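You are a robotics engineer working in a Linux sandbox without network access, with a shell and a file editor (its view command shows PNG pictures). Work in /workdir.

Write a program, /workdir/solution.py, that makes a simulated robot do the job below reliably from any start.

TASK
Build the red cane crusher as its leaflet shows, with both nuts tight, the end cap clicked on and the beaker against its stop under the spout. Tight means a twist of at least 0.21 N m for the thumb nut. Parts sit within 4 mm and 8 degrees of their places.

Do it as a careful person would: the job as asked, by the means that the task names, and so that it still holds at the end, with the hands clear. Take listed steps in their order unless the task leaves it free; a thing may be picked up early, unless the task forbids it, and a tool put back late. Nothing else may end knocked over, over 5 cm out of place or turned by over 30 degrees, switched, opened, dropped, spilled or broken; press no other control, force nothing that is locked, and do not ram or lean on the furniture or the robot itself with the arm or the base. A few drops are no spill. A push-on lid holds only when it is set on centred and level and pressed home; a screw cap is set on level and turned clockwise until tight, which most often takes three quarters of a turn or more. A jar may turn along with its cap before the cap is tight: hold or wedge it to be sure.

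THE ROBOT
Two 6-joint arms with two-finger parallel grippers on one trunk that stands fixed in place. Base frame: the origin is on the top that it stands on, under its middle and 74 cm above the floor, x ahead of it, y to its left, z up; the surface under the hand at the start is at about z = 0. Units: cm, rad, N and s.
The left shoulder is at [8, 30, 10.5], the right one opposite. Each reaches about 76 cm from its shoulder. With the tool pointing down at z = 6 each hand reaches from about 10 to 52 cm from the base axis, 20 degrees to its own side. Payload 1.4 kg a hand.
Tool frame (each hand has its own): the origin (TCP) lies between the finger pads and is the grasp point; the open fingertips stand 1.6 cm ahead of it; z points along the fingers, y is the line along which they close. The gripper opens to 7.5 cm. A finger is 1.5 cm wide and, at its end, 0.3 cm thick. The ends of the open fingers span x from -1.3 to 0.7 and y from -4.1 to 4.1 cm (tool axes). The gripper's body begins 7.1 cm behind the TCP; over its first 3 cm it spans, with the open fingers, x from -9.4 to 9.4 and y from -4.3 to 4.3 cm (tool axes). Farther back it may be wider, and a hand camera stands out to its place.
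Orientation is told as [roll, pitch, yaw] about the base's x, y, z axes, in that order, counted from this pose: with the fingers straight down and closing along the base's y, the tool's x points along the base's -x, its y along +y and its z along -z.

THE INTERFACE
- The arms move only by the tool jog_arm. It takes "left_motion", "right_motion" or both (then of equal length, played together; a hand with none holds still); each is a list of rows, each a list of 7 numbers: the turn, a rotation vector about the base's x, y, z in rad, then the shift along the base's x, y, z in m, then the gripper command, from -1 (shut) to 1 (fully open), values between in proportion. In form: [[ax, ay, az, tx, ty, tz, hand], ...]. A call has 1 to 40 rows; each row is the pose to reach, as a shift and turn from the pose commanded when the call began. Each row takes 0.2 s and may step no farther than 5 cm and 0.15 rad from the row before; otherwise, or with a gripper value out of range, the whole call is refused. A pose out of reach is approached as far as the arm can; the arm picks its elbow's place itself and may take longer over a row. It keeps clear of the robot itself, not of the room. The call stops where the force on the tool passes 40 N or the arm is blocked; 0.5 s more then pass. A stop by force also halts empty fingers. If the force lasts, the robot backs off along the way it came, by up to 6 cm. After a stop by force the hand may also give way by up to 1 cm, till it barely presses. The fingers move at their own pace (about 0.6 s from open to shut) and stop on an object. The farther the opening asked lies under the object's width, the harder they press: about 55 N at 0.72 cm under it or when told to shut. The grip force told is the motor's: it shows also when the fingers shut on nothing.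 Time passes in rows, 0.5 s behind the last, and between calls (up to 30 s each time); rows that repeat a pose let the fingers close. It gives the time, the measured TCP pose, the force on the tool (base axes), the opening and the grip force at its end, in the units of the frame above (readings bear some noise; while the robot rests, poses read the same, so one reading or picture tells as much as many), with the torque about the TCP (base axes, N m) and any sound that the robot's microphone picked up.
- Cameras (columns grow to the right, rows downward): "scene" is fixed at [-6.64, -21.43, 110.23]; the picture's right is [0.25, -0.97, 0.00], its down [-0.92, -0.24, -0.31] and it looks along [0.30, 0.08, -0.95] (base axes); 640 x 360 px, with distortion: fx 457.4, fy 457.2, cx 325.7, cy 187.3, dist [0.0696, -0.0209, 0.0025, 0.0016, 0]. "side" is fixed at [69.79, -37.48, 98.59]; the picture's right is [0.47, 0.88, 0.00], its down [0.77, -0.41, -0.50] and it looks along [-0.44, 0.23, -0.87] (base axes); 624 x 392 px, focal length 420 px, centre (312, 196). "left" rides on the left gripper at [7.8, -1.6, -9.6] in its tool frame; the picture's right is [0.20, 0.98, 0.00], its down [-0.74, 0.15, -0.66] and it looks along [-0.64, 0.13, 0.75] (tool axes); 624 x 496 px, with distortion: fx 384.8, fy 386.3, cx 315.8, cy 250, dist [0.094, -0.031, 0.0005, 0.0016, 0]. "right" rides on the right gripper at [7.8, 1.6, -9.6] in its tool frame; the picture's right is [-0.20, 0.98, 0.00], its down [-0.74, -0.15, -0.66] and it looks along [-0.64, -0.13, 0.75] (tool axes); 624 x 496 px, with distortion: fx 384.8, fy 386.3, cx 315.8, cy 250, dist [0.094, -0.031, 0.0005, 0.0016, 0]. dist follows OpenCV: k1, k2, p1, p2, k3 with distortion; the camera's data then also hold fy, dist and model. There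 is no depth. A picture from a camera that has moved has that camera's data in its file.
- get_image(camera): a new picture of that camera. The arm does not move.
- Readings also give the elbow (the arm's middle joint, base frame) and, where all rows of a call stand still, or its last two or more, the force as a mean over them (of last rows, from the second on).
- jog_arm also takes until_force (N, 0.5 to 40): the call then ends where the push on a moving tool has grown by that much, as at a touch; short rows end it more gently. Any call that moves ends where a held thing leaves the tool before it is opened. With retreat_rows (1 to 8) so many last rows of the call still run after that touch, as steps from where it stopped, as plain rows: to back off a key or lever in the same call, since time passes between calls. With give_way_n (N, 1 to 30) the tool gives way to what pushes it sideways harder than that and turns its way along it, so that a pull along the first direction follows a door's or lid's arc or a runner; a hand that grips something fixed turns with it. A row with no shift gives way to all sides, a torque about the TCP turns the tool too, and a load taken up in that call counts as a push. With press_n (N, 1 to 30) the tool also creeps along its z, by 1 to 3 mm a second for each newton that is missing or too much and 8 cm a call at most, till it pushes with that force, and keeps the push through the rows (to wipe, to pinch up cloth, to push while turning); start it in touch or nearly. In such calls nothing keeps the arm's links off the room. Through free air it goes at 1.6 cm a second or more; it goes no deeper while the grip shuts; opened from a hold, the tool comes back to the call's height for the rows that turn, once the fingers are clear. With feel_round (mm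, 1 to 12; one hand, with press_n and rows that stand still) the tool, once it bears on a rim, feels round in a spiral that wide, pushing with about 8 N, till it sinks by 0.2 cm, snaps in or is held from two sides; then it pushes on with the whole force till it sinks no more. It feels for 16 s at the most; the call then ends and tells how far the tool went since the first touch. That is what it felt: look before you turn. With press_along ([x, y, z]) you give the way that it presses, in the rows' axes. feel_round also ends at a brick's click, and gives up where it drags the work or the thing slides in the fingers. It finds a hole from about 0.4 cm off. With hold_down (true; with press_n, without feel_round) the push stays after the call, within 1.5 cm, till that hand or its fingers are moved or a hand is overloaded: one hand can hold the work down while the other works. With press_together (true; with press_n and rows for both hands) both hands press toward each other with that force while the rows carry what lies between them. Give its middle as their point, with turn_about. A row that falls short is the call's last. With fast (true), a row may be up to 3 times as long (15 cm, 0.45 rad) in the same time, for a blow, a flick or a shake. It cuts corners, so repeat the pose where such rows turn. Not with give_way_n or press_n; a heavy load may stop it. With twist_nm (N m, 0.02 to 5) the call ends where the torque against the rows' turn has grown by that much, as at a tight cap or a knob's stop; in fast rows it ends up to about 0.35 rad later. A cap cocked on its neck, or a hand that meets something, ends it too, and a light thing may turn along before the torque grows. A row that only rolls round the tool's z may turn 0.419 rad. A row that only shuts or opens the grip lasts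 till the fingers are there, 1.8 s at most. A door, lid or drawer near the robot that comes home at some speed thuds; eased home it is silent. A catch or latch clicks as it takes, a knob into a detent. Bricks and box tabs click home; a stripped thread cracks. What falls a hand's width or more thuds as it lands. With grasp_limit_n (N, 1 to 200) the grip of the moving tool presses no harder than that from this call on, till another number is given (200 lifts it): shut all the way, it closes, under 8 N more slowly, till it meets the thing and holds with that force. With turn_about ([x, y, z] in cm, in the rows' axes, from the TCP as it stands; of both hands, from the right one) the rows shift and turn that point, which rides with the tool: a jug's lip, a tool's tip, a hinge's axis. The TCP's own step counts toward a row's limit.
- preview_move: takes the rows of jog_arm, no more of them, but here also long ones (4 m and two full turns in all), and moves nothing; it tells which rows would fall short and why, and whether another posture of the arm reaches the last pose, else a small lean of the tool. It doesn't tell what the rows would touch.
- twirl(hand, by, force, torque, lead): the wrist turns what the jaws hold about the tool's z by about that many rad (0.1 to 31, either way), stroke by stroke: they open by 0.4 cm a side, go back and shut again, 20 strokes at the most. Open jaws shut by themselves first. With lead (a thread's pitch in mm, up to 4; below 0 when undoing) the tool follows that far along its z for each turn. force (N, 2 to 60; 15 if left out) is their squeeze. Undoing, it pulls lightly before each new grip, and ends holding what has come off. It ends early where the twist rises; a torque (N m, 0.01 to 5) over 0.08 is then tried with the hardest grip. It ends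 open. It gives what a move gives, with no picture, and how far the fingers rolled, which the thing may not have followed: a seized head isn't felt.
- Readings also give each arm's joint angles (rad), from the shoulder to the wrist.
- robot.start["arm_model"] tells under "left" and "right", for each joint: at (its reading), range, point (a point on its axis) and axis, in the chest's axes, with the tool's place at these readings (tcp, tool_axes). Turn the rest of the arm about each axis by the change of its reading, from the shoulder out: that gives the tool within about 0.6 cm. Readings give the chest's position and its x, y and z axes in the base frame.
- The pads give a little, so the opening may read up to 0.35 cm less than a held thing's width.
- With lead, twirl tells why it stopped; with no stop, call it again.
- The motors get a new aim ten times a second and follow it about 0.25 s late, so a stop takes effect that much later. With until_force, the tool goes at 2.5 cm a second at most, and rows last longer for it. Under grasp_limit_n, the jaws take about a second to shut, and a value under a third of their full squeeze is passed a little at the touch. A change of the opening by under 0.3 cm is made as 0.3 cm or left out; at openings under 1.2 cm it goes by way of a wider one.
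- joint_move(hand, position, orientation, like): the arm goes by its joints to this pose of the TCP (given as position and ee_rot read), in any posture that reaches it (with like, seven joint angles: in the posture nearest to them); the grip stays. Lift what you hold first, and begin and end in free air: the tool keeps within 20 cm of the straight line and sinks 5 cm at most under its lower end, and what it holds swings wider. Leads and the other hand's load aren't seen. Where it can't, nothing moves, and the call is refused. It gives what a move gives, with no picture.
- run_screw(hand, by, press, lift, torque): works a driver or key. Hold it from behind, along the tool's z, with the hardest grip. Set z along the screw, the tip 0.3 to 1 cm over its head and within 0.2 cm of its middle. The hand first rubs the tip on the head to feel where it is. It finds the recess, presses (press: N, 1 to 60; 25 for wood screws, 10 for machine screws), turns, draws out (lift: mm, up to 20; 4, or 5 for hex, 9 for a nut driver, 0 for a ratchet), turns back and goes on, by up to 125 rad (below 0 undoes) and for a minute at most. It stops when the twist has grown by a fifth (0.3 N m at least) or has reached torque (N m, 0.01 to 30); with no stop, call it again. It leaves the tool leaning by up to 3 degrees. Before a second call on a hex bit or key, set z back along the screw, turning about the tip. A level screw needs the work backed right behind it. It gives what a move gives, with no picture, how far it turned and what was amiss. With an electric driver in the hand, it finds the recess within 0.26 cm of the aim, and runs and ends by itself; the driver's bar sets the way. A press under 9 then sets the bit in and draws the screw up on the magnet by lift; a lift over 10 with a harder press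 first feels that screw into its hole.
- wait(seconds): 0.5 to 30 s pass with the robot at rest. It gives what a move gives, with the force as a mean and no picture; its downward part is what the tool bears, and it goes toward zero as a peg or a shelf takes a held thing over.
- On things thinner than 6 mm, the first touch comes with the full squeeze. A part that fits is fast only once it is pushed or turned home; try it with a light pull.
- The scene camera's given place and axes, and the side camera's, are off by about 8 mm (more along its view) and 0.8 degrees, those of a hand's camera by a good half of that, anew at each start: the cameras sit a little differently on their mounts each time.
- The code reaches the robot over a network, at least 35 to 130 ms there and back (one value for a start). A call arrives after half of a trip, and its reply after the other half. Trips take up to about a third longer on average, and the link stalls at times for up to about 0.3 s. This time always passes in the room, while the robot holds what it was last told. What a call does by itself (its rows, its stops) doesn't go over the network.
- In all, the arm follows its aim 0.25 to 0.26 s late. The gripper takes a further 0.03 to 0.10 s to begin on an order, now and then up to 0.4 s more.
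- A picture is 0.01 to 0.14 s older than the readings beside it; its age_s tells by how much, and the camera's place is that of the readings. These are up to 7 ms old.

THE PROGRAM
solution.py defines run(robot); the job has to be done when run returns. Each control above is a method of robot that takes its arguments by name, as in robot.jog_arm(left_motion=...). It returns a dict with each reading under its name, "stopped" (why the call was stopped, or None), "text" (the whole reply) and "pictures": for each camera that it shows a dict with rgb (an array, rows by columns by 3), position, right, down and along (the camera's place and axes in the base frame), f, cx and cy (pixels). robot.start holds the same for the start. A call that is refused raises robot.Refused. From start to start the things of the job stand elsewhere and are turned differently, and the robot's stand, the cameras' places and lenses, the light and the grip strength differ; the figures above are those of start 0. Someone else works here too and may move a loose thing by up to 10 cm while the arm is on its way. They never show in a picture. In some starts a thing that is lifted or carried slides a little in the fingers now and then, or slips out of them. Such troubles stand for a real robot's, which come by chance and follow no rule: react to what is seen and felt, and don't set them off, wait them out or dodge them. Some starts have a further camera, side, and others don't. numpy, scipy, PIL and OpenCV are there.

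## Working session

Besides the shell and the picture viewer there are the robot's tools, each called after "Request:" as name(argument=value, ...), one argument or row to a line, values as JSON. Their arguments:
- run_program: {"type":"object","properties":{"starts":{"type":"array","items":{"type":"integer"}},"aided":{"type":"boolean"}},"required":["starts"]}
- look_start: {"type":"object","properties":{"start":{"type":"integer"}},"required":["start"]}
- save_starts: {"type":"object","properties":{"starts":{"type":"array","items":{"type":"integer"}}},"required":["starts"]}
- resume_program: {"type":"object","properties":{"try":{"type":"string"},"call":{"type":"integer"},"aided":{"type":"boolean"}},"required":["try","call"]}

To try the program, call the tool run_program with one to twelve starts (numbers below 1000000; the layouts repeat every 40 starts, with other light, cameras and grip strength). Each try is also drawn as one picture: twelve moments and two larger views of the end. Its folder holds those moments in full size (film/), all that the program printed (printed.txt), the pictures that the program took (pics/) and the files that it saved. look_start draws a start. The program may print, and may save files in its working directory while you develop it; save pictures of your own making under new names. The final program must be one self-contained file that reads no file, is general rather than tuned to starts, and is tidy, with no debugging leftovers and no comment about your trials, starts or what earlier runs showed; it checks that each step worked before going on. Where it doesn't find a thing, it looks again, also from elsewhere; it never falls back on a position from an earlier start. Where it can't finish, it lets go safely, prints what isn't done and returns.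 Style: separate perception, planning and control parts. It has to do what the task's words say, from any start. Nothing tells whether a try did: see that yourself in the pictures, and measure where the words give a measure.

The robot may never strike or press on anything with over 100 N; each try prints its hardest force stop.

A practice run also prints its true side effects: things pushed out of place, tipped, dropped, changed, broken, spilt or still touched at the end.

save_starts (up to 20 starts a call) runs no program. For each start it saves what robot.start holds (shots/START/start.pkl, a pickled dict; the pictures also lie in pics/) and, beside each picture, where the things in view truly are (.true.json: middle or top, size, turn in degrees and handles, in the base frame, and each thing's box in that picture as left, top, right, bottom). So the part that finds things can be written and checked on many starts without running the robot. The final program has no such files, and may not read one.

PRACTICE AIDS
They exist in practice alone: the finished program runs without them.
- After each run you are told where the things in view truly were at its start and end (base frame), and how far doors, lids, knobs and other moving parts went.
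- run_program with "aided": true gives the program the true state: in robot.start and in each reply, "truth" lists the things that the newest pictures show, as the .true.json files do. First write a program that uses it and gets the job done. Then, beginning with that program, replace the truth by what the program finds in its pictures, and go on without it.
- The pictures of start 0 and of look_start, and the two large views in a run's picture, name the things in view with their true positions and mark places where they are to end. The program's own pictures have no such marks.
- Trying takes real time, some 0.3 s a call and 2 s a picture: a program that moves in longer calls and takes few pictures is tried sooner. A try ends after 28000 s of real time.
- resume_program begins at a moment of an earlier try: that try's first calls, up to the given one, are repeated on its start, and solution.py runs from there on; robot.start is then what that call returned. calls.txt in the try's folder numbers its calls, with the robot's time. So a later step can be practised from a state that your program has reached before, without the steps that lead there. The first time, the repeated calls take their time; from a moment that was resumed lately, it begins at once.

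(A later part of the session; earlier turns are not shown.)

```bash
cd /workdir; cat src/d_sight.py; cat tmp/e2.py; cat dev/devrun.py
```

```text
# ======================================================================================================================
# Perception: matching shapes with pictures
# ======================================================================================================================

BORDER = 50


def doubt(turn, shift):
    """A covariance of a pose from the spreads of its turn and of its shift."""
    return np.diag(np.r_[np.ones(3) * turn, np.ones(3) * shift] ** 2)


@dataclass(eq=False)
class Frame:
    """An uncertain pose, told in its parent's frame."""
    at: np.ndarray
    cov: np.ndarray
    parent: "Frame" = None

    def world(self):
        return self.parent.world() @ self.at if self.parent else self.at

    def chain(self):
        return [self] + (self.parent.chain() if self.parent else [])


def sample(image, pixels):
    flat = pixels.reshape(len(pixels), -1, 2).astype(np.float32)
    values = cv2.remap(image, flat, None, cv2.INTER_LINEAR, borderMode=cv2.BORDER_REPLICATE)
    return values.reshape(pixels.shape[:-1] + image.shape[2:])


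class Picture:
    """A picture with its lens, its camera's frame and the balls of the robot that may hide things in it."""

    def __init__(self, shot, hand, read, frame, robot_balls):
        self.rgb, self.hand, self.read, self.frame = shot["rgb"], hand, read, frame
        self.place_robot(robot_balls)
        self.focal = np.array([shot["f"], shot.get("fy", shot["f"])])
        self.centre = np.array([shot["cx"], shot["cy"]])
        self.dist = np.array(shot.get("dist", np.zeros(5)), float)
        self.size = np.array(self.rgb.shape[1::-1])

    def place_robot(self, balls):
        """Keeps the balls of the robot's pieces, each as middles and radii, in the camera's frame."""
        middles, radii = (np.concatenate(column) for column in zip(*balls))
        self.robot_balls = carry(inverse(self.frame.world()), middles), radii

    def eye(self):
        return self.frame.world()[:3, 3]

    def project(self, points):
        """Pixels and depths of points."""
        local = carry(inverse(self.frame.world()), np.reshape(points, (-1, 3))).reshape(np.shape(points))
        x, y = np.moveaxis(np.clip(local[..., :2] / np.maximum(local[..., 2:], 0.5), -1.4, 1.4), -1, 0)
        k1, k2, p1, p2, k3 = self.dist
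        r2 = x * x + y * y
        gain = 1 + r2 * (k1 + r2 * (k2 + r2 * k3))
        bent = np.stack([x * gain + 2 * p1 * x * y + p2 * (r2 + 2 * x * x),
                         y * gain + 2 * p2 * x * y + p1 * (r2 + 2 * y * y)], -1)
        return bent * self.focal + self.centre, local[..., 2]

    def slopes(self, pixels):
        """x / z and y / z in the camera's frame for pixels."""
        lens = np.array([[self.focal[0], 0, self.centre[0]], [0, self.focal[1], self.centre[1]], [0, 0, 1]])
        return cv2.undistortPoints(np.array(pixels, float).reshape(-1, 1, 2), lens, self.dist)[:, 0]

    def on_level(self, pixels, z):
        """Where the rays of pixels meet the level z."""
        rays = np.c_[self.slopes(pixels), np.ones(len(pixels))] @ self.frame.world()[:3, :3].T
        return self.eye() + rays * ((z - self.eye()[2]) / np.minimum(rays[:, 2:], -1e-3))

    def faces(self, point, size=0.0):
        """Whether a ball may lie in the picture."""
        pixel, depth = self.project(point)
        return 3 < depth < 75 and np.all(np.abs(pixel - self.size / 2) < self.size / 2 + size * self.focal / depth)

    def shows(self, points, border=4, pad=0.18):
        """Which points lie in the picture and not behind the robot."""
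        pixels, depth = self.project(points)
        seen = (depth > 3) & np.all((pixels > border) & (pixels < self.size - 1 - border), -1)
        if seen.any():
            balls, radii = self.robot_balls[0], self.robot_balls[1] + pad
            rays = carry(inverse(self.frame.world()), points[seen])
            near = in_the_way(balls, radii, rays) & (norm(balls) > radii + 2.3)
            along = unit(rays) @ balls[near].T
            seen[seen] = ~np.any((dot(balls[near], balls[near]) - along ** 2 < radii[near] ** 2) & (along > 0)
                                 & (along < norm(rays, True)), 1)
        return seen

    def clear_of_robot(self, pad=5):
        """A mask of the pixels that do not show the robot."""
        mask = np.full(self.rgb.shape[:2], 255, np.uint8)
        middles, radii = self.robot_balls
        (pixels, depths), ranges = self.project(carry(self.frame.world(), middles)), norm(middles)
        for k in np.flatnonzero((depths > 0.55 * ranges) & (ranges > radii + 2.5)):
            size = self.focal[0] * radii[k] * ranges[k] / depths[k] ** 2
            cv2.circle(mask, pixels[k].astype(int), int(size + pad), 0, -1)
        return mask

    @functools.lru_cache(12)
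    def tones(self):
        """Log brightness and two log colour ratios, smoothed."""
        mix = np.array([[0.3, 0.5, 0.2], [1.3, -1.3, 0.0], [0.45, 0.45, -0.9]], np.float32)
        return cv2.GaussianBlur(cv2.transform(cv2.log(self.rgb + np.float32(22)), mix), (0, 0), 0.8)

    @functools.lru_cache(12)
    def ridges(self):
        """Each pixel's edge as a vector at twice its angle, of a length that levels off at one; with a border."""
        gx, gy = (cv2.Scharr(self.tones(), cv2.CV_32F, d, 1 - d, scale=1 / 32) for d in (1, 0))
        xx, yy, xy = (cv2.GaussianBlur(cv2.transform(a * b, np.ones((1, 3))), (0, 0), 0.7)
                      for a, b in ((gx, gx), (gy, gy), (gx, gy)))
        floor = max(0.022 ** 2, 3 * float(np.percentile((xx + yy)[::4, ::4], 30)))
        scale = floor + 0.6 * (xx + yy) + 0.6 * cv2.GaussianBlur(xx + yy, (0, 0), 2.5)
        return cv2.copyMakeBorder(cv2.merge([(xx - yy) / scale, 2 * xy / scale]), *[BORDER] * 4, cv2.BORDER_CONSTANT)

    def hues(self):
        """Warmth, reddishness and log brightness."""
        mix = np.array([[1, 0, -1], [1, -2, 1], [0.3, 0.5, 0.2]], np.float32)
        return cv2.transform(cv2.log(cv2.GaussianBlur(self.rgb, (0, 0), 1.0) + np.float32(12)), mix)


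def in_the_way(middles, radii, rays):
    """Which balls may meet any of the rays; all are told from the eye."""
    sight = rays.mean(0)
    share = np.clip(middles @ sight / (sight @ sight), 0, 1)
    return norm(middles - share[:, None] * sight) < radii + norm(rays - sight).max()


def unhidden(points, eye, solids):
    """Which points no solid hides from the eye."""
    seen, rays = np.ones(len(points), bool), points - eye
    if len(points) and len(solids):
        middles, halves = np.array([s.at[:3, 3] for s in solids]), np.array([s.half for s in solids])
        for solid in itertools.compress(solids, in_the_way(middles - eye, norm(halves), rays)):
            enter, leave = solid.span(eye, rays)
            seen &= ~((enter < leave - 1e-6) & (enter < 1) & (leave > 0))
    return seen


class Outline:
    """The edges of a shape that a picture should show."""

    def __init__(self, picture, shape, frame, screens=()):
        self.picture, self.frame = picture, frame
        at = frame.world()
        eye = carry(inverse(at), picture.eye())
        rows = shape.edges(eye)
        stride = max(1, int(2.5 * norm(eye - shape.middle) / picture.focal[0] / shape.pitch))
        rows = rows[::stride]
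        rows = rows[unhidden(rows[:, :3] + 0.025 * rows[:, 6:9], eye, shape.fine)]
        whole = len(rows)
        points = carry(at, rows[:, :3] + 0.025 * rows[:, 6:9])
        seen = picture.shows(points)
        seen[seen] = unhidden(points[seen], picture.eye(), screens)
        self.rows, self.share = rows[seen], seen.sum() / max(whole, 1)
        self.stride = stride

    def lay(self):
        """Points, pixels, normals in the picture and weights of the edge samples, as the frames stand now."""
        at = self.frame.world()
        points = carry(at, self.rows[:, :3])
        pixels, _ = self.picture.project(points)
        along = (self.picture.project(points + 0.01 * self.rows[:, 3:6] @ at[:3, :3].T)[0] - pixels) / 0.01
        weights = np.minimum(1.0, norm(along) * self.rows[:, 9] * self.stride / 4)
        return points, pixels, unit(along)[:, ::-1] * [1, -1], weights

    def scores(self, reach=0, step=1):
        """The summed edge response for each shift in the picture, on a square of `reach` steps, and the weight."""
        _, pixels, normals, weights = self.lay()
        if not len(pixels):
            return np.zeros((2 * reach + 1,) * 2, np.float32), 0.0
        twice = (np.c_[normals[:, 0] ** 2 - normals[:, 1] ** 2, 2 * normals.prod(1)] * weights[:, None])
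        if not reach:
            return np.sum(sample(self.picture.ridges(), pixels[None] + BORDER)[0] * twice, keepdims=True), weights.sum()
        span = 2 * reach * step + 1
        windows = np.lib.stride_tricks.sliding_window_view(self.picture.ridges(), (span, span), (0, 1))
        columns, rows = np.round(np.clip(pixels, 0, self.picture.size - 1)).astype(int).T + BORDER - reach * step
        found = windows[..., ::step, ::step][rows, columns]
        return np.einsum("nkab,nk->ab", found, twice.astype(np.float32)), weights.sum()

    def misses(self, reach):
        """Points, normals and weights of the samples, with how many pixels off the nearest good edge lies. Beyond a
        reach of 3 pixels the outline is matched as a whole."""
        points, pixels, normals, weights = self.lay()
        if reach > 3:
            shifts = lattice(*[np.arange(-reach, reach + 1)] * 2)[:, ::-1]
            scores, weight = self.scores(reach)
            merit = cv2.GaussianBlur(scores, (0, 0), 0.7).ravel() * (1 - 0.15 * dot(shifts, shifts) / reach ** 2)
            return points, normals, weights * np.clip(merit.max() / (weight + 2), 0, 1), normals @ shifts[merit.argmax()]
        steps = np.arange(-reach - 1.0, reach + 1.25, 0.5)
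        line = pixels[:, None] + steps[:, None] * normals[:, None]
        aside = 1.2 * normals[:, None, ::-1] * [1, -1]
        tones = sum(sample(self.picture.tones(), line + k * aside) for k in (-1, 0, 1)) / 3
        slope, steps = norm(tones[:, 2:] - tones[:, :-2]), steps[1:-1]
        peak = (slope[:, 1:-1] >= slope[:, :-2]) & (slope[:, 1:-1] > slope[:, 2:])
        merit = peak * np.sqrt(slope[:, 1:-1]) * np.exp(-0.8 * (steps[1:-1] / reach) ** 2)
        row, k = np.arange(len(points)), merit.argmax(1) + 1
        before, top, after = (slope[row, k + d] for d in (-1, 0, 1))
        miss = steps[k] + 0.25 * (after - before) / np.maximum(2 * top - before - after, 1e-6)
        return points, normals, weights * peak.any(1) * top ** 2 / (top ** 2 + 0.025 ** 2), np.clip(miss, -9, 9)

    def pulls(self, points, normals):
        """For each frame on which the samples depend, how its step moves them along their normals (pixels)."""
        camera = self.picture.frame.world()
        local = carry(inverse(camera), points)
        rate = np.c_[normals, -dot(normals, local[:, :2]) / local[:, 2]] * self.picture.focal[0] / local[:, 2:]
        rate = rate @ camera[:3, :3].T
        mine, cameras = self.frame.chain(), self.picture.frame.chain()
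        for frame in mine + cameras:
            sign = (frame in mine) - (frame in cameras)
            if sign:
                axes = frame.parent.world()[:3, :3] if frame.parent else np.eye(3)
                yield frame, sign * np.c_[np.cross(points - frame.world()[:3, 3], rate) @ axes, rate @ axes]


def agreement(outlines):
    """How well outlines lie on edges, from about 0 to 1, and how much edge there is to tell by."""
    total, weight = np.sum([(0.0, 0.0)] + [(s[0, 0], w) for s, w in (o.scores() for o in outlines)], 0)
    return total / (weight + 2), weight


def edge_terms(outlines, frames, reach):
    """For all edge samples: how each step of the frames moves them, their weights and their misses."""
    terms = []
    for outline in outlines:
        points, normals, weights, misses = outline.misses(reach)
        rates = np.zeros((len(points), len(frames), 6))
        for frame, pull in outline.pulls(points, normals):
            if frame in frames:
                rates[:, frames.index(frame)] = pull
        terms.append((rates.reshape(len(points), -1), weights / (1 + weights.sum() / 150), misses))
    return (np.concatenate(column) for column in zip(*terms))


def settle(outlines, priors=None, reaches=(3, 2.5, 2, 1.6, 1.6), keep=True):
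    """Moves the frames so that the outlines lie on edges. With `keep`, what was learnt goes into their covariances."""
    outlines = [o for o in outlines if len(o.rows) > 3]
    frames = list(dict.fromkeys(f for o in outlines for f in o.frame.chain() + o.picture.frame.chain()))
    frames = [f for f in frames if f.cov is not None]
    if not frames:
        return
    priors = {f: (priors or {}).get(f, f.at) for f in frames}
    stiffness = block_diag(*[np.linalg.inv(f.cov) for f in frames])
    for reach in reaches:
        rates, weights, misses = edge_terms(outlines, frames, reach)
        back = stiffness @ np.concatenate([step_between(f.at, priors[f]) for f in frames])
        step = np.zeros(len(back))
        for width in (0.6, 0.4, 0.3):
            trusted = rates.T * (weights / (1 + ((misses - rates @ step) / (width * reach)) ** 2) ** 1.5)
            knowledge = stiffness + trusted @ rates
            step = np.linalg.solve(knowledge, back + trusted @ misses)
        for frame, move in zip(frames, step.reshape(-1, 6)):
            frame.at = nudged(frame.at, move)
    if keep:
        cov = np.linalg.inv(knowledge).reshape(len(frames), 6, len(frames), 6)
        for k, frame in enumerate(frames):
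            frame.cov = cov[k, :, k]


def seek(shape, at, pictures, shifts, screens=(), bonus=None):
    """The shift of a pose at which a shape's edges best meet the pictures': (evidence, shifted pose). `bonus` gives
    further scores for the shifts in a picture."""
    middle, frame, total = carry(at, shape.middle), Frame(at, None), np.zeros(len(shifts))
    for picture in pictures:
        pixels = picture.project(np.r_[[middle], middle + shifts])[0]
        offsets = pixels[1:] - pixels[0]
        step = 1 if np.abs(offsets).max() < 14 else 2
        reach = int(min(np.abs(offsets).max() + 2, BORDER) / step)
        scores, weight = Outline(picture, shape, frame, screens).scores(reach, step)
        scores = (cv2.dilate(scores, None) + scores) / 2 + (bonus(at, picture, reach, step) if bonus else 0)
        total += sample(scores, (offsets / step + reach)[None])[0] - 0.2 * weight
    return total.max(), shifted(at, shifts[total.argmax()])


def refine(shape, at, pictures, screens, cov, reaches=(3, 2.5, 2)):
    """A shape's frame settled on pictures, with the weight of its edges and their agreement. The cameras give way as
    far as they are in doubt, and are put back."""
    frame = Frame(at, cov)
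    priors = {each: each.at for each in [frame] + [picture.frame for picture in pictures]}
    for part in (reaches[:2], reaches[2:]):
        outlines = [Outline(picture, shape, frame, screens) for picture in pictures]
        settle(outlines, priors, part, keep=False)
    fit, weight = agreement(outlines)
    for picture in pictures:
        picture.frame.at = priors[picture.frame]
    return weight, fit, frame


def do_seat(W,robot,k):
    S=W.scene;seat=SEATS[k]
    while True:
        for part in sorted([p for p in S.parts if p.kind is seat.kind and not p.seat],key=lambda p:norm(p.middle()-S.base.middle())-99*p.frame.at[2,2]):
            try: leg=Handling(W.arms,S,part).first_leg(seat);break
            except Trouble as e: log(e)
        else: raise Trouble('no plan %d'%k)
        h=leg.hand;log('LEG',k,seat.kind.name,h,np.arctan2(-leg.hold[2,0],-leg.hold[2,2])/DEG,leg.grip.point,leg.rest is not None)
        W.pick(part,leg)
        if leg.rest is None: break
        W.put(h,leg.rest)
    F=Fitting(W,h,seat)
    if seat.kind is NUT: F.arrive();F.measure(seat.gates[0]);W.seated=F.seated;save_state(W,robot,'nut%d'%k);raise Trouble('at nut')
    F.insert();F.release();save_state(W,robot,'done%d'%k)
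def run(robot):
    robot=Spy(robot);W=Worker(robot);d=W.drive;record(d);s=dev_setup(robot,W)
    try:
        for k in range(13): do_seat(W,robot,k)
    except Trouble as e: print(k,e)
import sys,pickle,time,os,importlib.util,traceback,glob
def load():
    spec=importlib.util.spec_from_file_location('crusher',BUILD);m=importlib.util.module_from_spec(spec);sys.modules['crusher']=m;spec.loader.exec_module(m);return m
LOG=open('log.txt','w')
def devlog(*a):
    print(*[np.round(x,2) if isinstance(x,(np.ndarray,float)) else x for x in a],file=LOG,flush=True)
class Spy:
    """counts calls, keeps the metadata of pictures"""
    def __init__(s,r): s.r=r;s.start=r.start;s.Refused=r.Refused;s.n=0;s.last=r.start;s.meta=[];s.drive=None;s.rec=[];s.truth=r.start.get('truth')
    def __getattr__(s,k):
        f=getattr(s.r,k)
        def call(**a):
            r=f(**a);s.n+=1
            if k=='get_image':
                c=a['camera'];s.truth=r.get('truth');s.meta.append(dict(n=s.n,cam=c,lens={x:y for x,y in r['pictures'][c].items() if x!='rgb'},last={x:y for x,y in s.last.items() if x not in('pictures','truth','text','arm_model')},truth=r.get('truth')))
                pickle.dump(s.meta,open('meta.pkl','wb'))
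            else:
                s.last=r
                odd=[(x,r[x]) for x in r if not x.startswith(('left_','right_','time_s','text','pictures','truth','chest','head')) and r[x] and 'joints allow' not in x and 'stops so far' not in x and 'stopped in' not in x]
                if odd: devlog('  !',s.n,k,odd)
            return r
        return call
def which_start(robot):
    p=np.r_[robot.start['left_position'],robot.start['right_position']]
    T=pickle.load(open('/workdir/tmp/startpos.pkl','rb'));return min(T,key=lambda s:norm(T[s]-p))
def unpack_scene(d):
    K={k.name:k for k in COUNTS};S=Scene(Part(BASE,Frame(d['base'],None)),d['wood'] if isinstance(d['wood'],tuple) else tuple(tuple(d['wood'][h]) for h in HANDS))
    S.boards=[(BOARDS[k],Frame(a,None)) for k,a in d['boards']];S.stands=[(STAND,Frame(a,None)) for a in d['stands']];S.clutter=[Solid(*c) for c in d['clutter']]
    S.parts=[Part(K[n],Frame(grounded(S,K[n],a),doubt(3*DEG,.2))) for n,a in d['parts']];return S
def dev_setup(robot,H):
    s=which_start(robot);d=pickle.load(open(f'/workdir/tmp/scene{s}.pkl','rb'))
    for h in HANDS:
        t=H.drive.tool(h);az=-SIDE[h]*H.drive.joints(h)[0]
        H.drive.play(h,H.drive.line(h,nudged(t,np.r_[-0.45*heading(az+np.pi/2),-2,0,13]),step=2))
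    for h in HANDS: H.arms[h].values=d['values'][h].copy()
    H.scene=unpack_scene(d);devlog('start',s,os.getcwd());return s
NPIC=[0]
def snap(outlines,part):
    """drawn outlines, one panel a picture"""
    ims=[];name=part.kind.name[:3];centre=part.middle() if part.kind in(PLATE,CRANK) else part.frame.world()[:3,3];half=max(4.5,min(12,1.2*part.kind.shape.size))
    for p in dict.fromkeys(o.picture for o in outlines):
        if centre is None: c,k=p.size/2,1.
        else: c,dep=p.project(centre);k=250/(half*p.focal[0]/dep)
        A=np.array([[-k,0,250+k*c[0]],[0,-k,250+k*c[1]]]);im=cv2.warpAffine((255*(p.rgb[:,:,::-1]/255.)**0.8).astype(np.uint8),A,(500,500),flags=cv2.INTER_CUBIC)
        for o in outlines:
            if o.picture is p and len(o.rows):
                for x in o.lay()[1]@A[:,:2].T+A[:,2]: cv2.circle(im,tuple(np.round(x*16).astype(int)),11,(255,255,0),-1,cv2.LINE_AA,4)
        ims.append(im)
    NPIC[0]+=1;devlog('  v%03d'%NPIC[0]);ims and cv2.imwrite('v%03d_%s.jpg'%(NPIC[0],name),np.hstack(ims))
REC=[]
def record(drive):
    play=drive.play
    def logged(hand,*a,**k):
        r=play(hand,*a,**k);R=drive.readings
        REC.append(dict(hand=hand,aim=drive.aim[hand].copy(),read=drive.read(hand),f=R[hand+'_ft_force'],m=R[hand+'_moment'],load=drive.load[hand],stop=r,t=R['time_s']));pickle.dump(REC,open('rec.pkl','wb'));return r
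    drive.play=logged
def save_state(W,robot,tag):
    """checkpoint for resume_program"""
    S=W.scene;d=W.drive
    part=lambda p:(p.kind.name,p.frame.at,p.frame.cov,SEATS.index(p.seat) if p.seat else None)
    st=dict(values={h:W.arms[h].values for h in HANDS},base=S.base.frame.at,wood=S.wood,boards=[(1 if len(sh.fine)>1 else -1,f.at) for sh,f in S.boards],stands=[f.at for _,f in S.stands],clutter=[(c.at,c.half,c.round) for c in S.clutter],parts=[],
        full=[part(p) for p in S.parts],held={h:part(p) for h,p in W.held.items()},drive={k:getattr(d,k) for k in('aim','lead','push','asked','load','wish','readings','lenses')},more={k:getattr(W,k) for k in('seated','width') if hasattr(W,k)})
    st['drive']['readings']={k:v for k,v in d.readings.items() if k not in('pictures','truth','arm_model')}
    pickle.dump(st,open('ck_%03d_%s.pkl'%(robot.n,tag),'wb'));devlog('== checkpoint',robot.n,tag,'t=%.0f cpu=%.0f'%(d.readings['time_s'],time.process_time()))
def resume(robot,f):
    st=pickle.load(open(glob.glob('/workdir/runs/'+f+'*.pkl')[0],'rb'));K={k.name:k for k in COUNTS}
    robot.start=dict(st['drive']['readings'],pictures=st['drive']['lenses']);robot.last=robot.start;robot.n=int(f.split('ck_')[1][:3]);W=Worker(robot);S=W.scene=unpack_scene(st)
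    for h in HANDS: W.arms[h].values=st['values'][h]
    vars(W.drive).update(st['drive']);vars(W).update(st['more'])
    S.parts=[Part(K[n],Frame(a,c,S.base.frame if k is not None else None),None if k is None else SEATS[k]) for n,a,c,k in st['full']]
    W.held={h:Part(K[n],Frame(a,c,Frame(W.drive.tool(h)@W.arms[h].mount(),None))) for h,(n,a,c,k) in st['held'].items()};return W
```

```bash
cd /workdir; sed -n 95,202p src/a_geom.py; cat dev/sub.py; cat tmp/c1.py; cat tmp/s2.py; cat mk.sh
```

```text
    """Points taken through one pose or many."""
    points = np.asarray(points, float)
    if points.ndim == 1:
        return t[..., :3, :3] @ points + t[..., :3, 3]
    return points @ np.swapaxes(t[..., :3, :3], -1, -2) + t[..., None, :3, 3]


def shifted(t, by):
    return pose(t[..., :3, 3] + by, t[..., :3, :3])


def nudged(t, step):
    """A pose turned about its own origin by step[:3] and shifted by step[3:]."""
    return pose(t[..., :3, 3] + step[..., 3:], rot(step[..., :3]) @ t[..., :3, :3])


def step_between(a, b):
    return np.concatenate([rotvec(b[..., :3, :3] @ np.swapaxes(a[..., :3, :3], -1, -2)),
                           b[..., :3, 3] - a[..., :3, 3]], -1)


def turn_about(point, axes):
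    return pose(point - axes @ point, axes)


def yaw_of(t):
    return np.arctan2(t[1, 0], t[0, 0])


def heading(angle):
    angle = np.asarray(angle, float)
    return np.stack([np.cos(angle), np.sin(angle), 0 * angle], -1)


def lattice(*axes):
    return np.stack(np.meshgrid(*axes, indexing="ij"), -1).reshape(-1, len(axes))


@dataclass
class Solid:
    """A box, or a cylinder along its z, with round bores along z given as (x, y, radius). A smooth one has no
    creases that show."""
    at: np.ndarray
    half: np.ndarray
    round: bool
    bores: tuple = ()
    smooth: bool = False

    def moved(self, t):
        return Solid(t @ self.at, self.half, self.round, self.bores, self.smooth)

    def distance(self, points):
        """Signed distance of points, the bores left aside."""
        p = (points - self.at[:3, 3]) @ self.at[:3, :3]
        if self.round:
            d = np.stack([np.hypot(p[..., 0], p[..., 1]), np.abs(p[..., 2])], -1) - self.half[1:]
        else:
            d = np.abs(p) - self.half
        return norm(np.maximum(d, 0)) + np.minimum(d.max(-1), 0)

    def holds(self, points):
        p = (points - self.at[:3, 3]) @ self.at[:3, :3]
        inside = self.distance(points) < 0
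        for x, y, radius in self.bores:
            inside &= np.hypot(p[..., 0] - x, p[..., 1] - y) > radius
        return inside

    def span(self, eye, rays):
        """Where the rays eye + t * ray enter and leave the solid; they miss it where enter >= leave."""
        o, d = (eye - self.at[:3, 3]) @ self.at[:3, :3], rays @ self.at[:3, :3]
        d = np.where(np.abs(d) < 1e-9, 1e-9, d)
        a, b = (-self.half - o) / d, (self.half - o) / d
        enter, leave = np.maximum.reduce(np.minimum(a, b).T.copy()), np.minimum.reduce(np.maximum(a, b).T.copy())
        if self.round:
            a, b = _circle_span(o[:2], d[:, :2], self.half[0])
            enter, leave = np.maximum(enter, a), np.minimum(leave, b)
        for x, y, radius in self.bores:
            a, b = _circle_span(o[:2] - (x, y), d[:, :2], radius)
            enter = np.where((a <= enter) & (enter < b), b, enter)
        return enter, leave


def _circle_span(origin, rays, radius):
    a = dot(rays, rays)
    middle = -(rays @ origin) / a
    half = np.sqrt(np.maximum(middle ** 2 - (origin @ origin - radius ** 2) / a, 0))
    return middle - half, middle + half


def tube(radius, z0, z1, bore=0.0, at=(0, 0), smooth=False):
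    return Solid(pose((*at, (z0 + z1) / 2)), np.array([radius, radius, (z1 - z0) / 2]), True,
                 ((0, 0, bore),) if bore else (), smooth)


def block(xs, ys, zs, bores=(), smooth=False):
    ends = np.array([xs, ys, zs], float)
    return Solid(pose(ends.mean(1)), np.abs(ends[:, 1] - ends[:, 0]) / 2, False, tuple(bores), smooth)


def rod(a, b, radius):
    a, b = np.array(a, float), np.array(b, float)
    return Solid(pose((a + b) / 2, rot_onto(Z, unit(b - a))), np.array([radius, radius, norm(b - a) / 2]), True)


def spin(angle):
    return pose(axes=rot_about(Z, angle))


def sub(f,a,b,n=1):
    f=f if '/' in f else [x for x in __import__('glob').glob('/workdir/src/%s*.py'%f)][0]
    s=open(f).read();assert a in s,(f,a);open(f,'w').write(s.replace(a,b) if n==0 else s.replace(a,b,n))
def between(f,a,b,new):
    """replace from the start of a up to (not including) b; b None = to the end"""
    f=f if '/' in f else [x for x in __import__('glob').glob('/workdir/src/%s*.py'%f)][0]
    s=open(f).read();i=s.index(a);j=len(s) if b is None else s.index(b,i+1);open(f,'w').write(s[:i]+new+s[j:])
exec(open('/workdir/dev/lib.py').read())
for f in sorted(glob.glob(f'runs/{sys.argv[1]}_start*/scene.pkl')):
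    run=f.split('/')[1];s=int(run.split('start')[1]);T=run_truth(run);print(s,*compare(s,unpack_scene(pickle.load(open(f,'rb'))),T))
print({t['name'] for t in T})
def dump_scene(W,f):
    S=W.scene
    pickle.dump(dict(values={h:W.arms[h].values for h in HANDS},base=S.base.frame.at,wood=S.wood,boards=[(1 if len(sh.fine)>1 else -1,fr.at) for sh,fr in S.boards],stands=[fr.at for _,fr in S.stands],clutter=[(c.at,c.half,c.round) for c in S.clutter],parts=[(p.kind.name,p.frame.at) for p in S.parts]),open(f,'wb'))
def run(robot):
    robot=Spy(robot);W=Worker(robot);t0=time.time()
    try: W.survey()
    except Exception as e: devlog(traceback.format_exc());print(repr(e))
    dump_scene(W,'scene.pkl');save_state(W,robot,'survey')
    print(len(robot.meta),'pics %.0f real %.0f cpu %.0f sim'%(time.time()-t0,time.process_time(),W.drive.readings['time_s']),[k.name for k in W.scene.missing()],__import__('resource').getrusage(0).ru_maxrss>>10,'MB')
#!/bin/bash
# mk.sh FILE : dev build; solution.py loads the concatenated sources as module M and runs FILE
cd /workdir; mkdir -p build; B=/workdir/build/b$(date +%d%H%M%S).py; cat src/*.py > $B
(echo "import os;os.environ['OMP_NUM_THREADS']='1';os.environ['OPENBLAS_NUM_THREADS']='1'"; echo "BUILD='$B'"; cat dev/devrun.py; echo "M=load();M.log=devlog;M.snap=snap;globals().update({k:v for k,v in vars(M).items() if not k.startswith('__')});cv2.setNumThreads(1);np.set_printoptions(precision=2,suppress=True,linewidth=200)"; cat $1) > solution.py
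python3 -m py_compile solution.py $B
```

```bash
cd /workdir; cat src/h_path.py; sed -n 1,30p src/a_geom.py
```

```text
# ======================================================================================================================
# Planning
# ======================================================================================================================

class Space:
    """What one arm, with the balls that ride on its tool, has to keep clear of."""

    def __init__(self, arm, riding, solids, other_arm=(np.full((1, 3), 999.0), np.ones(1)), floor=0.0):
        self.arm, self.riding, self.other_arm, self.floor = arm, riding, other_arm, floor
        solids = list(solids) + TRUNK
        self.at, self.half = np.array([s.at for s in solids]), np.array([s.half for s in solids])
        self.round = np.array([s.round for s in solids])
        self.is_trunk = np.arange(len(solids)) >= len(solids) - len(TRUNK)
        cells = np.unique(np.floor(riding[:, :3] / 7 + 0.5), axis=0, return_inverse=True)[1].ravel()
        ends = len(riding) + np.cumsum([0] + [len(LINK_BALLS[link]) for link in (3, 2, 1)])
        self.groups = [np.flatnonzero(cells == k) for k in range(cells.max() + 1)]
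        self.groups += [np.arange(a, b) for a, b in zip(ends, ends[1:])]

    def _distances(self, points, which):
        p = np.abs((points - self.at[which, None, :3, 3]) @ self.at[which, :3, :3])
        is_round = self.round[which, None]
        d = np.stack([np.where(is_round, np.hypot(p[..., 0], p[..., 1]), p[..., 0]),
                      np.where(is_round, -99, p[..., 1]), p[..., 2]], -1) - self.half[which, None]
        return norm(np.maximum(d, 0)) + np.minimum(d.max(-1), 0)

    def clearance(self, q, enough=4.0, slope=0.0):
        """The least gap in each posture, told up to `enough`. The robot's own parts count as larger than they are.
        With a slope, gaps count the less the farther from the fingertips they lie."""
        q = np.atleast_2d(q)
        gap = np.full(len(q), -9.0)
        valid = self.arm.room(q) > 0
        if valid.any():
            gap[valid] = np.concatenate([self._gaps(part, enough, slope)
                                         for part in np.array_split(q[valid], valid.sum() // 300 + 1)])
        return gap

    def _gaps(self, q, enough, slope):
        points, radii = self.arm.balls(q, self.riding)
        far = np.r_[norm(self.riding[:, :3]), np.full(len(radii) - len(self.riding), 30.0)]
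        radii = radii + slope * np.maximum(far - 2.5, 0)
        wrist, upper = self.groups[-3], self.groups[-1]
        hand = np.arange(wrist[-1] + 1)
        gap = np.minimum(enough, (points[:, hand, 2] - radii[hand]).min(1) - self.floor)
        for group in self.groups:
            middles = points[:, group].mean(1)
            reach = (norm(points[0, group] - middles[0]) + radii[group]).max()
            pad = 1.2 * (self.is_trunk & self.round)
            near = self._distances(middles, slice(None)) - pad[:, None] < reach + gap
            which, posture = np.nonzero(near & ~(self.is_trunk & (group is upper))[:, None])
            found = self._distances(points[posture[:, None], group], which) - radii[group]
            np.minimum.at(gap, posture, found.min(1) - pad[which])
        large = np.flatnonzero(radii > 0.6)
        for mine, (others, sizes), pad in ((large[large <= wrist[-1]], (points[:, upper], radii[upper]), 1.0),
                                           (large, self.other_arm, 2.8)):
            apart = (dot(points[:, mine], points[:, mine])[..., None] + dot(others, others)[..., None, :]
                     - 2 * points[:, mine] @ np.swapaxes(others, -1, -2))
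            gap = np.minimum(gap, (np.sqrt(np.maximum(apart, 0)) - radii[mine, None] - sizes).min((1, 2)) - pad)
        ahead = dot(points[:, wrist].mean(1) - self.arm.foot()[:3, 3], heading(-self.arm.side * q[:, 0]))
        return np.where(ahead > 11.5, gap, -9.0)

    def line_is_free(self, a, b, margin):
        sweep = np.abs(b - a) @ [50, 45, 40, 24, 17, 13]
        share = np.linspace(0, 1, int(sweep / 2.5) + 2)[:, None]
        return all(self.clearance(a + (b - a) * part, margin + 0.1).min() >= margin
                   for part in (share[len(share) // 8::4], share) if len(part))

    def way_out(self, q, wanted, rng):
        """Postures that lead from a tight place to one with a `wanted` gap, in short moves that come no nearer."""
        way, gap = [q], self.clearance(q)[0]
        while gap < wanted and len(way) < 5:
            tool = self.arm.tool(way[-1])
            plain = unit([Z, Z - tool[:3, 2], -tool[:3, 2]])
            shifts = unit(np.r_[plain, plain, plain[rng.integers(3, size=54)] + rng.normal(0, 0.7, (54, 3))])
            shifts *= np.r_[[2.0] * 3, [4.5] * 3, rng.uniform(1, 5, 54)][:, None]
            turns = rng.normal(0, 0.07, (60, 3)) * (np.arange(60) >= 25)[:, None]
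            ends = self.arm.joints_for(nudged(tool, np.c_[turns, shifts]))
            ends = ends[self.arm.room(ends) > 0.02]
            along = way[-1] + (ends - way[-1]) * np.array([0.1, 0.3, 0.5, 0.75, 1])[:, None, None]
            gaps = self.clearance(along.reshape(-1, 6), wanted + 0.3).reshape(5, -1)
            merit = gaps.mean(0) + gaps[-1] - travel_between(ends, way[-1])
            usable = np.flatnonzero((gaps.min(0) > gap - 0.03) & (gaps[-1] > gap + 0.1))
            if not len(usable):
                break
            best = usable[merit[usable].argmax()]
            way, gap = way + [ends[best]], gaps[-1, best]
        return way

    def path(self, start, goal, rng):
        """Postures from start to goal between which the joints may go straight."""
        ends = self.clearance(np.array([start, goal])).min()
        for margin in (2.2, 1.3, 0.6):
            least = min(margin, ends - 0.1)
            if least < margin and margin > 1.5 and ends > 1.4:
                continue
            if self.line_is_free(start, goal, least):
                return [start, goal]
            way = self._grow(start, goal, least, rng)
            if way:
                return self._shorten(way, least, rng)
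        raise Trouble(f"no free way for the {self.arm.hand} arm")

    def _grow(self, start, goal, margin, rng):
        weights = np.array([2.0, 2.0, 1.7, 1.0, 0.7, 0.4])
        trees = [([start], [-1]), ([goal], [-1])]
        for _ in range(12):
            samples = start + (goal - start) * rng.uniform(-0.1, 1.1, (40, 1)) + rng.normal(0, 0.3, (40, 6))
            samples[:, 1:4] -= rng.uniform(0, 1, (40, 1)) * [0.3, 0.45, 0.0]
            for sample in samples[self.clearance(samples) > margin + 0.5][:14]:
                joined = []
                for nodes, parents in trees:
                    for k in np.argsort(norm((np.array(nodes) - sample) * weights))[:2]:
                        if self.line_is_free(nodes[k], sample, margin):
                            nodes.append(sample)
                            parents.append(k)
                            joined.append(len(nodes) - 1)
                            break
                if len(joined) == 2:
                    halves = [[], []]
                    for half, (nodes, parents), k in zip(halves, trees, joined):
                        while k >= 0:
                            half.append(nodes[k])
                            k = parents[k]
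                    return halves[0][::-1] + halves[1][1:]
        return None

    def _shorten(self, way, margin, rng):
        k = 1
        while k < len(way) - 1:
            if self.line_is_free(way[k - 1], way[k + 1], margin):
                del way[k]
                continue
            middle = (way[k - 1] + way[k + 1]) / 2
            for share in (0.6, 0.3):
                tried = way[k] + share * (middle - way[k])
                if all(self.line_is_free(tried, way[k + d], margin) for d in (-1, 1)):
                    way[k] = tried
                    break
            k += 1
        return way


def travel_between(a, b):
    return norm((a - b) * [2.0, 2.0, 1.7, 1.0, 0.7, 0.5])


def view_postures(space, points, distances, rng, count):
    """Free postures, drawn at random, in which the arm's camera looks at one of the points past the fingers."""
    arm, many = space.arm, 60 * count
    turns = rng.uniform([-np.pi, -1.5, -0.5], [np.pi, 0.8, 0.5], (many, 3))
    axes = rot_about(Z, turns[:, 0]) @ rot_about(Y, turns[:, 1]) @ rot_about(X, turns[:, 2]) @ TOOL_DOWN
    rays = unit(rng.uniform([-0.2, -0.36, 1], [0.2, -0.1, 1], (many, 3))) @ arm.mount()[:3, :3].T
    sights = rays * rng.uniform(*distances, (many, 1)) + arm.mount()[:3, 3]
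    q = arm.joints_for(pose(points[rng.integers(len(points), size=many)] - (axes @ sights[..., None])[..., 0], axes))
    q = q[arm.room(q) > 0.07][:6 * count]
    return q[space.clearance(q) > 2.3][:count]


def imagined(space, lens, posture, other_arm):
    """The picture, but for its pixels, that an arm's camera would take in a posture."""
    arm = space.arm
    balls = arm.balls(posture, space.riding), other_arm
    return Picture(lens, arm.hand, posture, Frame(arm.tool(posture) @ arm.mount(), None), balls)


def plan_views(space, lens, points, count, distances, rng, screens, earlier, tries):
    """Postures from which the arm's camera sees the points well, each from another side than the views before it.
    `earlier` are pictures that were taken already."""
    q = view_postures(space, points, distances, rng, tries)

    def sighting(picture):
        rays = picture.eye() - points
        seen = picture.shows(points, 25, 0.4)
        seen[seen] = unhidden(points[seen], picture.eye(), screens)
        steep = np.clip(unit(rays)[:, 2] / 0.6, 0.15, 1)
        return seen * steep * np.minimum(1, 1.3 * distances[0] / norm(rays)) ** 1.5, unit(rays)

    if not len(q):
        return []
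    quality, rays = (np.array(column) for column in zip(*[sighting(imagined(space, lens, posture, space.other_arm))
                                                         for posture in q]))
    known, chosen = np.zeros_like(quality), []
    taken = [sighting(picture) for picture in earlier]
    for _ in range(count):
        for good, ray in taken:
            known += good * (0.7 + 3 * np.exp((dot(rays, ray) - 1) / 0.08))
        merit = (quality / (1 + known) ** 1.5).mean(1)
        if merit.max() <= 0:
            break
        chosen.append(q[merit.argmax()])
        taken = [(quality[merit.argmax()], rays[merit.argmax()])]
    return chosen


def in_short_order(start, postures):
    ordered, left = [start], list(postures)
    while left:
        ordered.append(left.pop(int(np.argmin(travel_between(np.array(left), ordered[-1])))))
    return ordered[1:]


"""Builds the cane crusher with two arms. Units: cm, rad, N, s; poses are 4 x 4 matrices in the base frame."""
import contextlib
import functools
import itertools
from dataclasses import dataclass, field

import cv2
import numpy as np
from scipy import ndimage, sparse
from scipy.linalg import block_diag
from scipy.sparse.csgraph import connected_components
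from scipy.spatial import ConvexHull
from scipy.spatial.transform import Rotation

X, Y, Z = np.eye(3)
DEG = np.pi / 180
HANDS = ("left", "right")


def log(*words):
    pass


def snap(*words):
    pass


class Trouble(Exception):
    """A step did not work."""
```

```bash
cd /workdir; cp -r src bak/src_ctx8a; cat > tmp/p.py <<'EOF'
import sys;sys.path.insert(0,'dev')
from sub import *
between('f_find','def overview(','def find_rectangle','''def overview(pictures, wood, chart, levels, screens=(), asides=0.0):
    """The mean tints that the pictures show at the chart's points on each level, and how well these are seen. Where a
    level's aside is not zero, a tint has to show so far to the left and to the right of a point."""
    sums = np.zeros((len(levels), *chart.places.shape[:2], len(TINTS) + 1), np.float32)
    for picture in pictures:
        eye = picture.eye()
        for level_sums, (z, aside) in zip(sums, np.broadcast(levels, asides)):
            rays = chart.points(z) - eye
            near = rays @ picture.frame.world()[:3, 2] > 0.65 * norm(rays)
            rays = rays[near]
            pixels = picture.project([eye + rays + step * unit(np.cross(rays, Z)) for step in {-aside, aside}])[0]
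            weights = np.all((pixels > 2) & (pixels < picture.size - 3), (0, 2)) * np.minimum(1, 34 / norm(rays)) ** 2.5
            weights *= ramp(-unit(rays)[:, 2], 0.2, 0.6)
            weights[weights > 0] *= unhidden(eye + rays[weights > 0], eye, screens)
            columns, rows = np.clip(np.round(pixels).astype(int), 0, picture.size - 1).T
            level_sums[near] += tints_of(picture, wood)[:, rows, columns].min(-1).T * (weights[:, None] / 255)
    return dict(zip(TINTS, np.moveaxis(sums[..., :-1] / (sums[..., -1:] + 0.03), -1, 0))), sums[..., -1]


''')
between('f_find','def spots_in(',None,'''def sign_maps(scene, pictures, chart, on_crusher):
    """Maps of the signs of parts, each as (sign, levels, values on them, least value of a peak, distance of peaks).
    Beside the tints, the signs are the ribs of a lying roll and the plumb sides of a thin sleeve or a thick roll."""
    plain = [0.9, 2.3, 3.3, 4.2] + [8.8, 17.9] * on_crusher
    levels, asides = np.array([(z, 0) for z in plain] + [(3, 0.94), (5.5, 0.94), (8, 0.94), (9.3, 0.59), (10.7, 0.59),
                                                         (3.7, 2.1), (6.3, 2.1)]).T
    tints, seen = overview(pictures, scene.wood, chart, levels, scene.screens(scene.parts), asides)
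    tints = {tint: values * ramp(seen, 0, 0.8) for tint, values in tints.items()}

    def blurred(values, blur):
        return cv2.GaussianBlur(values, (0, 0), blur / chart.pitch)

    def opened(values, radius):
        return cv2.morphologyEx(values, cv2.MORPH_OPEN, disc(radius / chart.pitch))

    searches = [("brass", [0, 1], 0.1, 0.5), ("black", [0, 1], 0.15, 0.7), ("red", [1], 0.25, 2.0), ("grey", [1, 2], 0.18, 0.9)]
    searches += [(tint, [k], 0.25, 0.5) for tint in ("brass", "black") for k in (4, 5)] * on_crusher
    for tint, picked, least, blur in searches:
        maps = [blurred(values, blur) for values in tints[tint][picked]]
        yield tint, levels[picked], [each - 0.9 * opened(each, min(5 * blur, 7.0)) for each in maps], least, 3 * blur
    yield "ribbed", [2.5] * 2, [blurred(opened(blurred(each, 0.5), 1.2), 0.7) for each in tints["ribbed"][2:4]], 0.15, 3.0
    sleeve, shaft, body = (blurred(each.mean(0), 0.18) for each in np.split(tints["plumb"][-7:], (3, 5)))
    yield "thin", [5.5], [sleeve], 0.42, 2.0
    yield "thick", [5.5], [np.sqrt(shaft * body)], 0.38, 3.0


def spots_in(scene, pictures, xs, ys, on_crusher=False):
    """Places that show a sign of a part, the clearest first, as (sign, point)."""
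    chart, spots = Chart(xs, ys, 0.33), []
    for sign, levels, maps, least, apart in sign_maps(scene, pictures, chart, on_crusher):
        for place, value in chart.peaks(np.max(maps, 0), least, apart):
            point = np.r_[place, levels[np.argmax([chart.read(values, place) for values in maps])]]
            if scene.is_open(point, sign == "grey") and point[2] - scene.ground(point, point[2]) < 6.1:
                if sign == "red":
                    zone = [(middle - 8, middle + 8) for middle in place]
                    point[:2] = find_rectangle(chart, maps[0], (10, 3), np.arange(0, 180, 10) * DEG, *zone)[1][:2, 3]
                by_foot = sign != "brass" and min(solid.distance(point * [1, 1, 0]) for solid in FOOT_PLATES) < 2
                spots.append((value * (0.3 if by_foot else 1), sign, point))
    return [spot[1:] for spot in sorted(spots, key=lambda spot: -spot[0])]


def kinds_at(scene, sign, spot):
    """The missing kinds that may lie at a spot which no known part takes up."""
    if any(solid.distance(spot) < 0.9 for part in scene.parts for solid in part.solids()):
        return []
    return [kind for kind in scene.missing() if sign in kind.signs]


def has_room(scene, part):
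    """Whether such a part is missing, and nothing known stands where it does."""
    inside = carry(part.frame.at, part.kind.balls[:, :3])
    return (part.kind in scene.missing() and inside[:, 2].min() > 0 and scene.is_open(part.middle(), True, 0.0)
            and all(solid.distance(inside).min() > -0.1 for solid in scene.solids(scene.parts) + TRUNK[:-1])
            and all(solid.distance(part.middle()) > 0.5 for other in scene.parts for solid in other.solids()))


def accept(scene, match, fit, evidence):
    """Adds a match's part to the scene if it is good enough and has room there."""
    part = match.part
    if match.fit > fit and match.evidence > evidence and has_room(scene, part):
        part.frame = Frame(grounded(scene, part.kind, part.frame.at), doubt(3 * DEG, 0.2))
        scene.parts.append(part)
        log("ok", part.kind.name, part.middle(), round(match.evidence), match.fit, round(np.arccos(0.999999 * part.frame.at[2, 2]) / DEG))
        return True
    return False


def find_plain_parts(scene, pictures, xs, ys, on_crusher=False):
    """Adds the missing parts that pictures of a zone show beyond doubt. Returns the spots at which others may lie."""
    spots = spots_in(scene, pictures, xs, ys, on_crusher)
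    for sign, spot in spots[:80]:
        kinds = kinds_at(scene, sign, spot)
        if kinds and sign != "ribbed":
            match = identify(scene, pictures, spot, kinds, sign != "red")
            accept(scene, match, 0.62 if sign in ("thin", "thick") else 0.72, 70)
    return spots
''')
sub('f_find','''    def floors(self, below):''','''    def is_open(self, point, in_nook, gap=0.6):
        """Whether a point lies clear of the fixtures and before the leaflets, or else in the nook behind one."""
        tall = [s for s in self.solids(self.parts) + TRUNK[:-1] if s.at[2, 3] + s.half[2] > 2.3]
        for _, frame in self.stands:
            x, y, _ = carry(inverse(frame.at), point)
            if abs(y) < 22 and (x > 0 if abs(yaw_of(frame.at)) < 1 else x < (7 if in_nook else 18)):
                return False
        return min(solid.distance(point) for solid in tall) > gap

    def floors(self, below):''')
sub('f_find','kind.tints[:2]]','kind.signs[:2] if tint in TINTS[:4]]')
sub('c_shape','`tints` are the colours that it shows','`signs` tell how it looks, its tints first')
sub('c_shape','    tints: tuple = ()','    signs: tuple = ()')
sub('c_shape','("grey", "black", "busy", "tall")','("grey", "black", "ribbed", "thick")')
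sub('c_shape','SHORT_ROLL.tints','SHORT_ROLL.signs')
sub('c_shape','("black", "grey", "tall")','("black", "grey", "thin")')
sub('j_scout','match.part.kind.tints[0] in kind.tints','match.part.kind.signs[0] in kind.signs')
EOF
python3 tmp/p.py; grep -n "tints\b" src/c_shape.py src/j_scout.py src/e_calib.py; grep -n "0 if tint" bak/src_ctx8a/f_find.py
```

```text
src/c_shape.py:80:    """A kind of part, with its z along its axis. `signs` tell how it looks, its tints first, `rests` the tilts about its x
371:            if open_at(point, 0 if tint == "grey" else 11) and point[2] - scene.ground(point, point[2]) < 6.1:
```

```bash
cd /workdir; cat > tmp/p.py <<'EOF'
import sys;sys.path.insert(0,'dev')
from sub import *
sub('f_find','kind.signs[:2] if tint in TINTS[:4]]','kind.signs[:2]]')
sub('f_find','scene.is_open(point, sign == "grey")','scene.is_open(point, sign != "grey")')
EOF
python3 tmp/p.py; cat > tmp/m7.py <<'EOF'
exec(open('/workdir/dev/lib.py').read())
import resource
rss=lambda:resource.getrusage(0).ru_maxrss>>10
for s in map(int,sys.argv[1:]):
    P,Q,S,M=stage1(f'024_start{s}');y=S.base.frame.at[1,3];G=gauge(s,S.base.frame.at);t0=time.time();r0=rss()
    spots=spots_in(S,P,(3,60),(y-58,y+62));t1=time.time();r1=rss()
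    spots_in_=spots_in;spots_in=lambda *a:spots
    find_plain_parts(S,P,(3,60),(y-58,y+62));spots_in=spots_in_
    T=truth(s);bad,extra=compare(s,S,T)
    print(s,len(spots),'%.0f+%.0f s'%(t1-t0,time.time()-t1),r0,r1,rss(),[k.name for k in S.missing()],bad,extra)
    TT=[(carry(G,t['centre']),t['name']) for t in T if t['name'] in TN]+[(p.middle(),p.kind.name) for p in S.found if p.kind in(NUT,CRANK,CAP,GEAR)]
    print('   ',' '.join('%s(%.0f,%.0f)%s'%(sg,*p[:2],''.join('='+n for c,n in TT if norm((c-p)[:2])<3.5)) for sg,p in [x for x in spots if kinds_at(S,*x)][:14]),flush=True)
EOF
(python3 tmp/m7.py 0 2 4 9 > tmp/o1.txt 2>&1 &  python3 tmp/m7.py 12 16 18 20 > tmp/o2.txt 2>&1; wait); cat tmp/o1.txt tmp/o2.txt
```

```text
0 85 13+13 s 151 369 369 ['bush', 'short roll', 'thumb nut', 'gear', 'crank'] ['brass bush@[43.0, 29.2, 2.1]/0: 13.4,180', 'short roll@[47.6, 8.3, 2.1]/90: 32.0,0'] ['thumb nut@[ 23. -24.   2.]', 'end cap@[ 18. -49.   2.]']
    black(59,35) black(27,-46)=gear brass(16,-38)=thumb nut grey(51,-17) black(53,-55) grey(27,-45)=gear ribbed(47,10)=short roll grey(36,-30)=crank ribbed(10,56) ribbed(52,34) grey(50,-11) ribbed(48,4) ribbed(18,-11) ribbed(16,56)
2 74 15+14 s 369 389 389 ['long roll', 'gear', 'crank'] ['long roll@[7.4, 44.9, 2.2]/90: 99.0,0', 'gear@[17.2, -0.7, 2.0]/25: 11.3,0'] ['thumb nut@[21.  5.  1.]', 'gear@[ 20. -19.   2.]', 'thumb nut@[29. -2.  2.]', 'end cap@[18. -6.  2.]']
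    black(17,-1)=gear=gear grey(17,-1)=gear=gear grey(10,46)=long roll ribbed(33,83) grey(50,44) grey(34,-3)=crank grey(32,83) grey(14,-28) black(11,44) black(52,65)=brass bush ribbed(10,45)=long roll black(56,65) black(53,-26) ribbed(43,23)
4 73 13+14 s 389 412 412 ['short roll', 'gear', 'crank'] ['short roll@[41.8, 8.9, 2.1]/90: 24.3,0', 'gear@[30.3, -25.8, 1.9]/21: 99.0,0', 'gear@[26.7, -39.4, 2.2]/0: 99.0,0'] ['thumb nut@[ 20. -39.   2.]', 'thumb nut@[ 19. -29.   2.]', 'end cap@[ 16. -45.   2.]']
    black(22,-51)=gear ribbed(40,9)=short roll grey(40,9)=short roll black(26,-40)=gear=gear black(29,-27)=gear=gear black(56,35) grey(49,18) grey(26,-40)=gear=gear grey(29,-27)=gear=gear grey(22,-51)=gear black(53,-56) grey(34,-33)=crank ribbed(45,-2) ribbed(53,33)
9 88 15+12 s 412 412 413 ['short roll', 'gear', 'crank'] ['short roll@[8.1, 43.6, 2.1]/90: 42.5,0', 'gear@[25.2, 1.0, 2.2]/0: 99.0,0', 'gear@[27.1, -14.9, 2.2]/0: 99.0,0'] ['thumb nut@[21. -6.  2.]', 'thumb nut@[17.  1.  1.]', 'end cap@[ 23. -21.   2.]']
    black(27,1)=gear=gear grey(20,-13)=gear black(28,-15)=gear=gear grey(28,-15)=gear=gear black(20,-13)=gear grey(26,1)=gear=gear grey(10,44)=short roll black(54,65) black(60,65) ribbed(10,44)=short roll grey(35,1)=crank ribbed(21,78) thick(10,44)=short roll ribbed(8,84)
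12 75 14+14 s 142 357 357 ['long roll', 'gear', 'crank'] ['long roll@[42.4, 41.5, 2.1]/90: 99.0,0', 'gear@[37.9, 8.0, 1.9]/23: 20.4,0'] ['thumb nut@[14. -4.  2.]', 'end cap@[ 19. -14.   2.]', 'thumb nut@[20.  5.  2.]']
    black(39,8)=gear=gear black(13,-17)=gear grey(43,45)=long roll black(49,71) ribbed(43,44)=long roll grey(38,7)=gear=gear grey(13,-17)=gear grey(30,3)=crank ribbed(44,37) black(41,45) ribbed(48,69) ribbed(31,32) black(49,-22) ribbed(20,22)
16 75 15+14 s 357 392 392 ['bush', 'short roll', 'thumb nut', 'gear', 'crank'] ['brass bush@[35.4, 27.3, 1.2]/90: 5.3,0', 'short roll@[29.5, 8.5, 3.3]/90: 99.0,0', 'short roll@[32.2, -3.3, 3.1]/98: 99.0,0', 'gear@[27.6, -41.0, 2.2]/0: 99.0,0', 'gear@[28.0, -49.5, 2.2]/0: 99.0,0'] ['thumb nut@[ 19. -37.   2.]', 'end cap@[ 21. -62.   2.]']
    grey(50,-1) grey(51,-12) grey(31,9)=short roll black(28,-49)=gear=gear black(29,-59)=gear grey(34,-2)=short roll brass(36,28)=brass bush black(28,-40)=gear=gear black(58,24) brass(17,-50)=thumb nut grey(28,-49)=gear=gear grey(28,-41)=gear=gear grey(50,7) grey(29,-58)=gear
18 80 15+14 s 393 396 396 ['bush', 'short roll', 'gear', 'crank'] ['brass bush@[44.5, -1.5, 1.1]/78: 18.1,0', 'short roll@[54.1, 22.8, 2.4]/90: 36.1,0', 'gear@[39.3, -33.0, 1.9]/21: 99.0,0', 'gear@[25.6, -53.1, 2.2]/0: 99.0,0'] ['thumb nut@[ 18. -39.   2.]', 'thumb nut@[ 15. -45.   2.]', 'end cap@[ 17. -52.   2.]']
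    black(17,-62)=gear black(24,-55)=gear=gear grey(24,-54)=gear=gear grey(17,-62)=gear grey(38,-34)=gear=gear grey(48,-23) grey(50,4) black(39,-34)=gear=gear brass(44,-2)=brass bush grey(50,12) black(50,25) grey(28,-36)=crank black(52,-44) ribbed(25,-7)
20 75 14+15 s 396 414 414 ['thumb nut', 'gear', 'crank', 'beaker'] ['juice beaker@[32.5, 13.2, 3.3]/27: 99.0,0', 'gear@[28.3, -26.8, 2.2]/0: 99.0,0', 'gear@[27.1, -33.3, 2.2]/0: 99.0,0'] ['end cap@[ 18. -44.   2.]']
    brass(16,-36)=thumb nut brass(27,-19)=thumb nut black(28,-26)=gear=gear grey(31,59) black(26,-42)=gear black(27,-34)=gear=gear grey(27,-33)=gear=gear grey(27,-41)=gear grey(28,-26)=gear=gear grey(33,12)=juice beaker black(54,-49) black(54,41) grey(50,-13) black(29,59)
```

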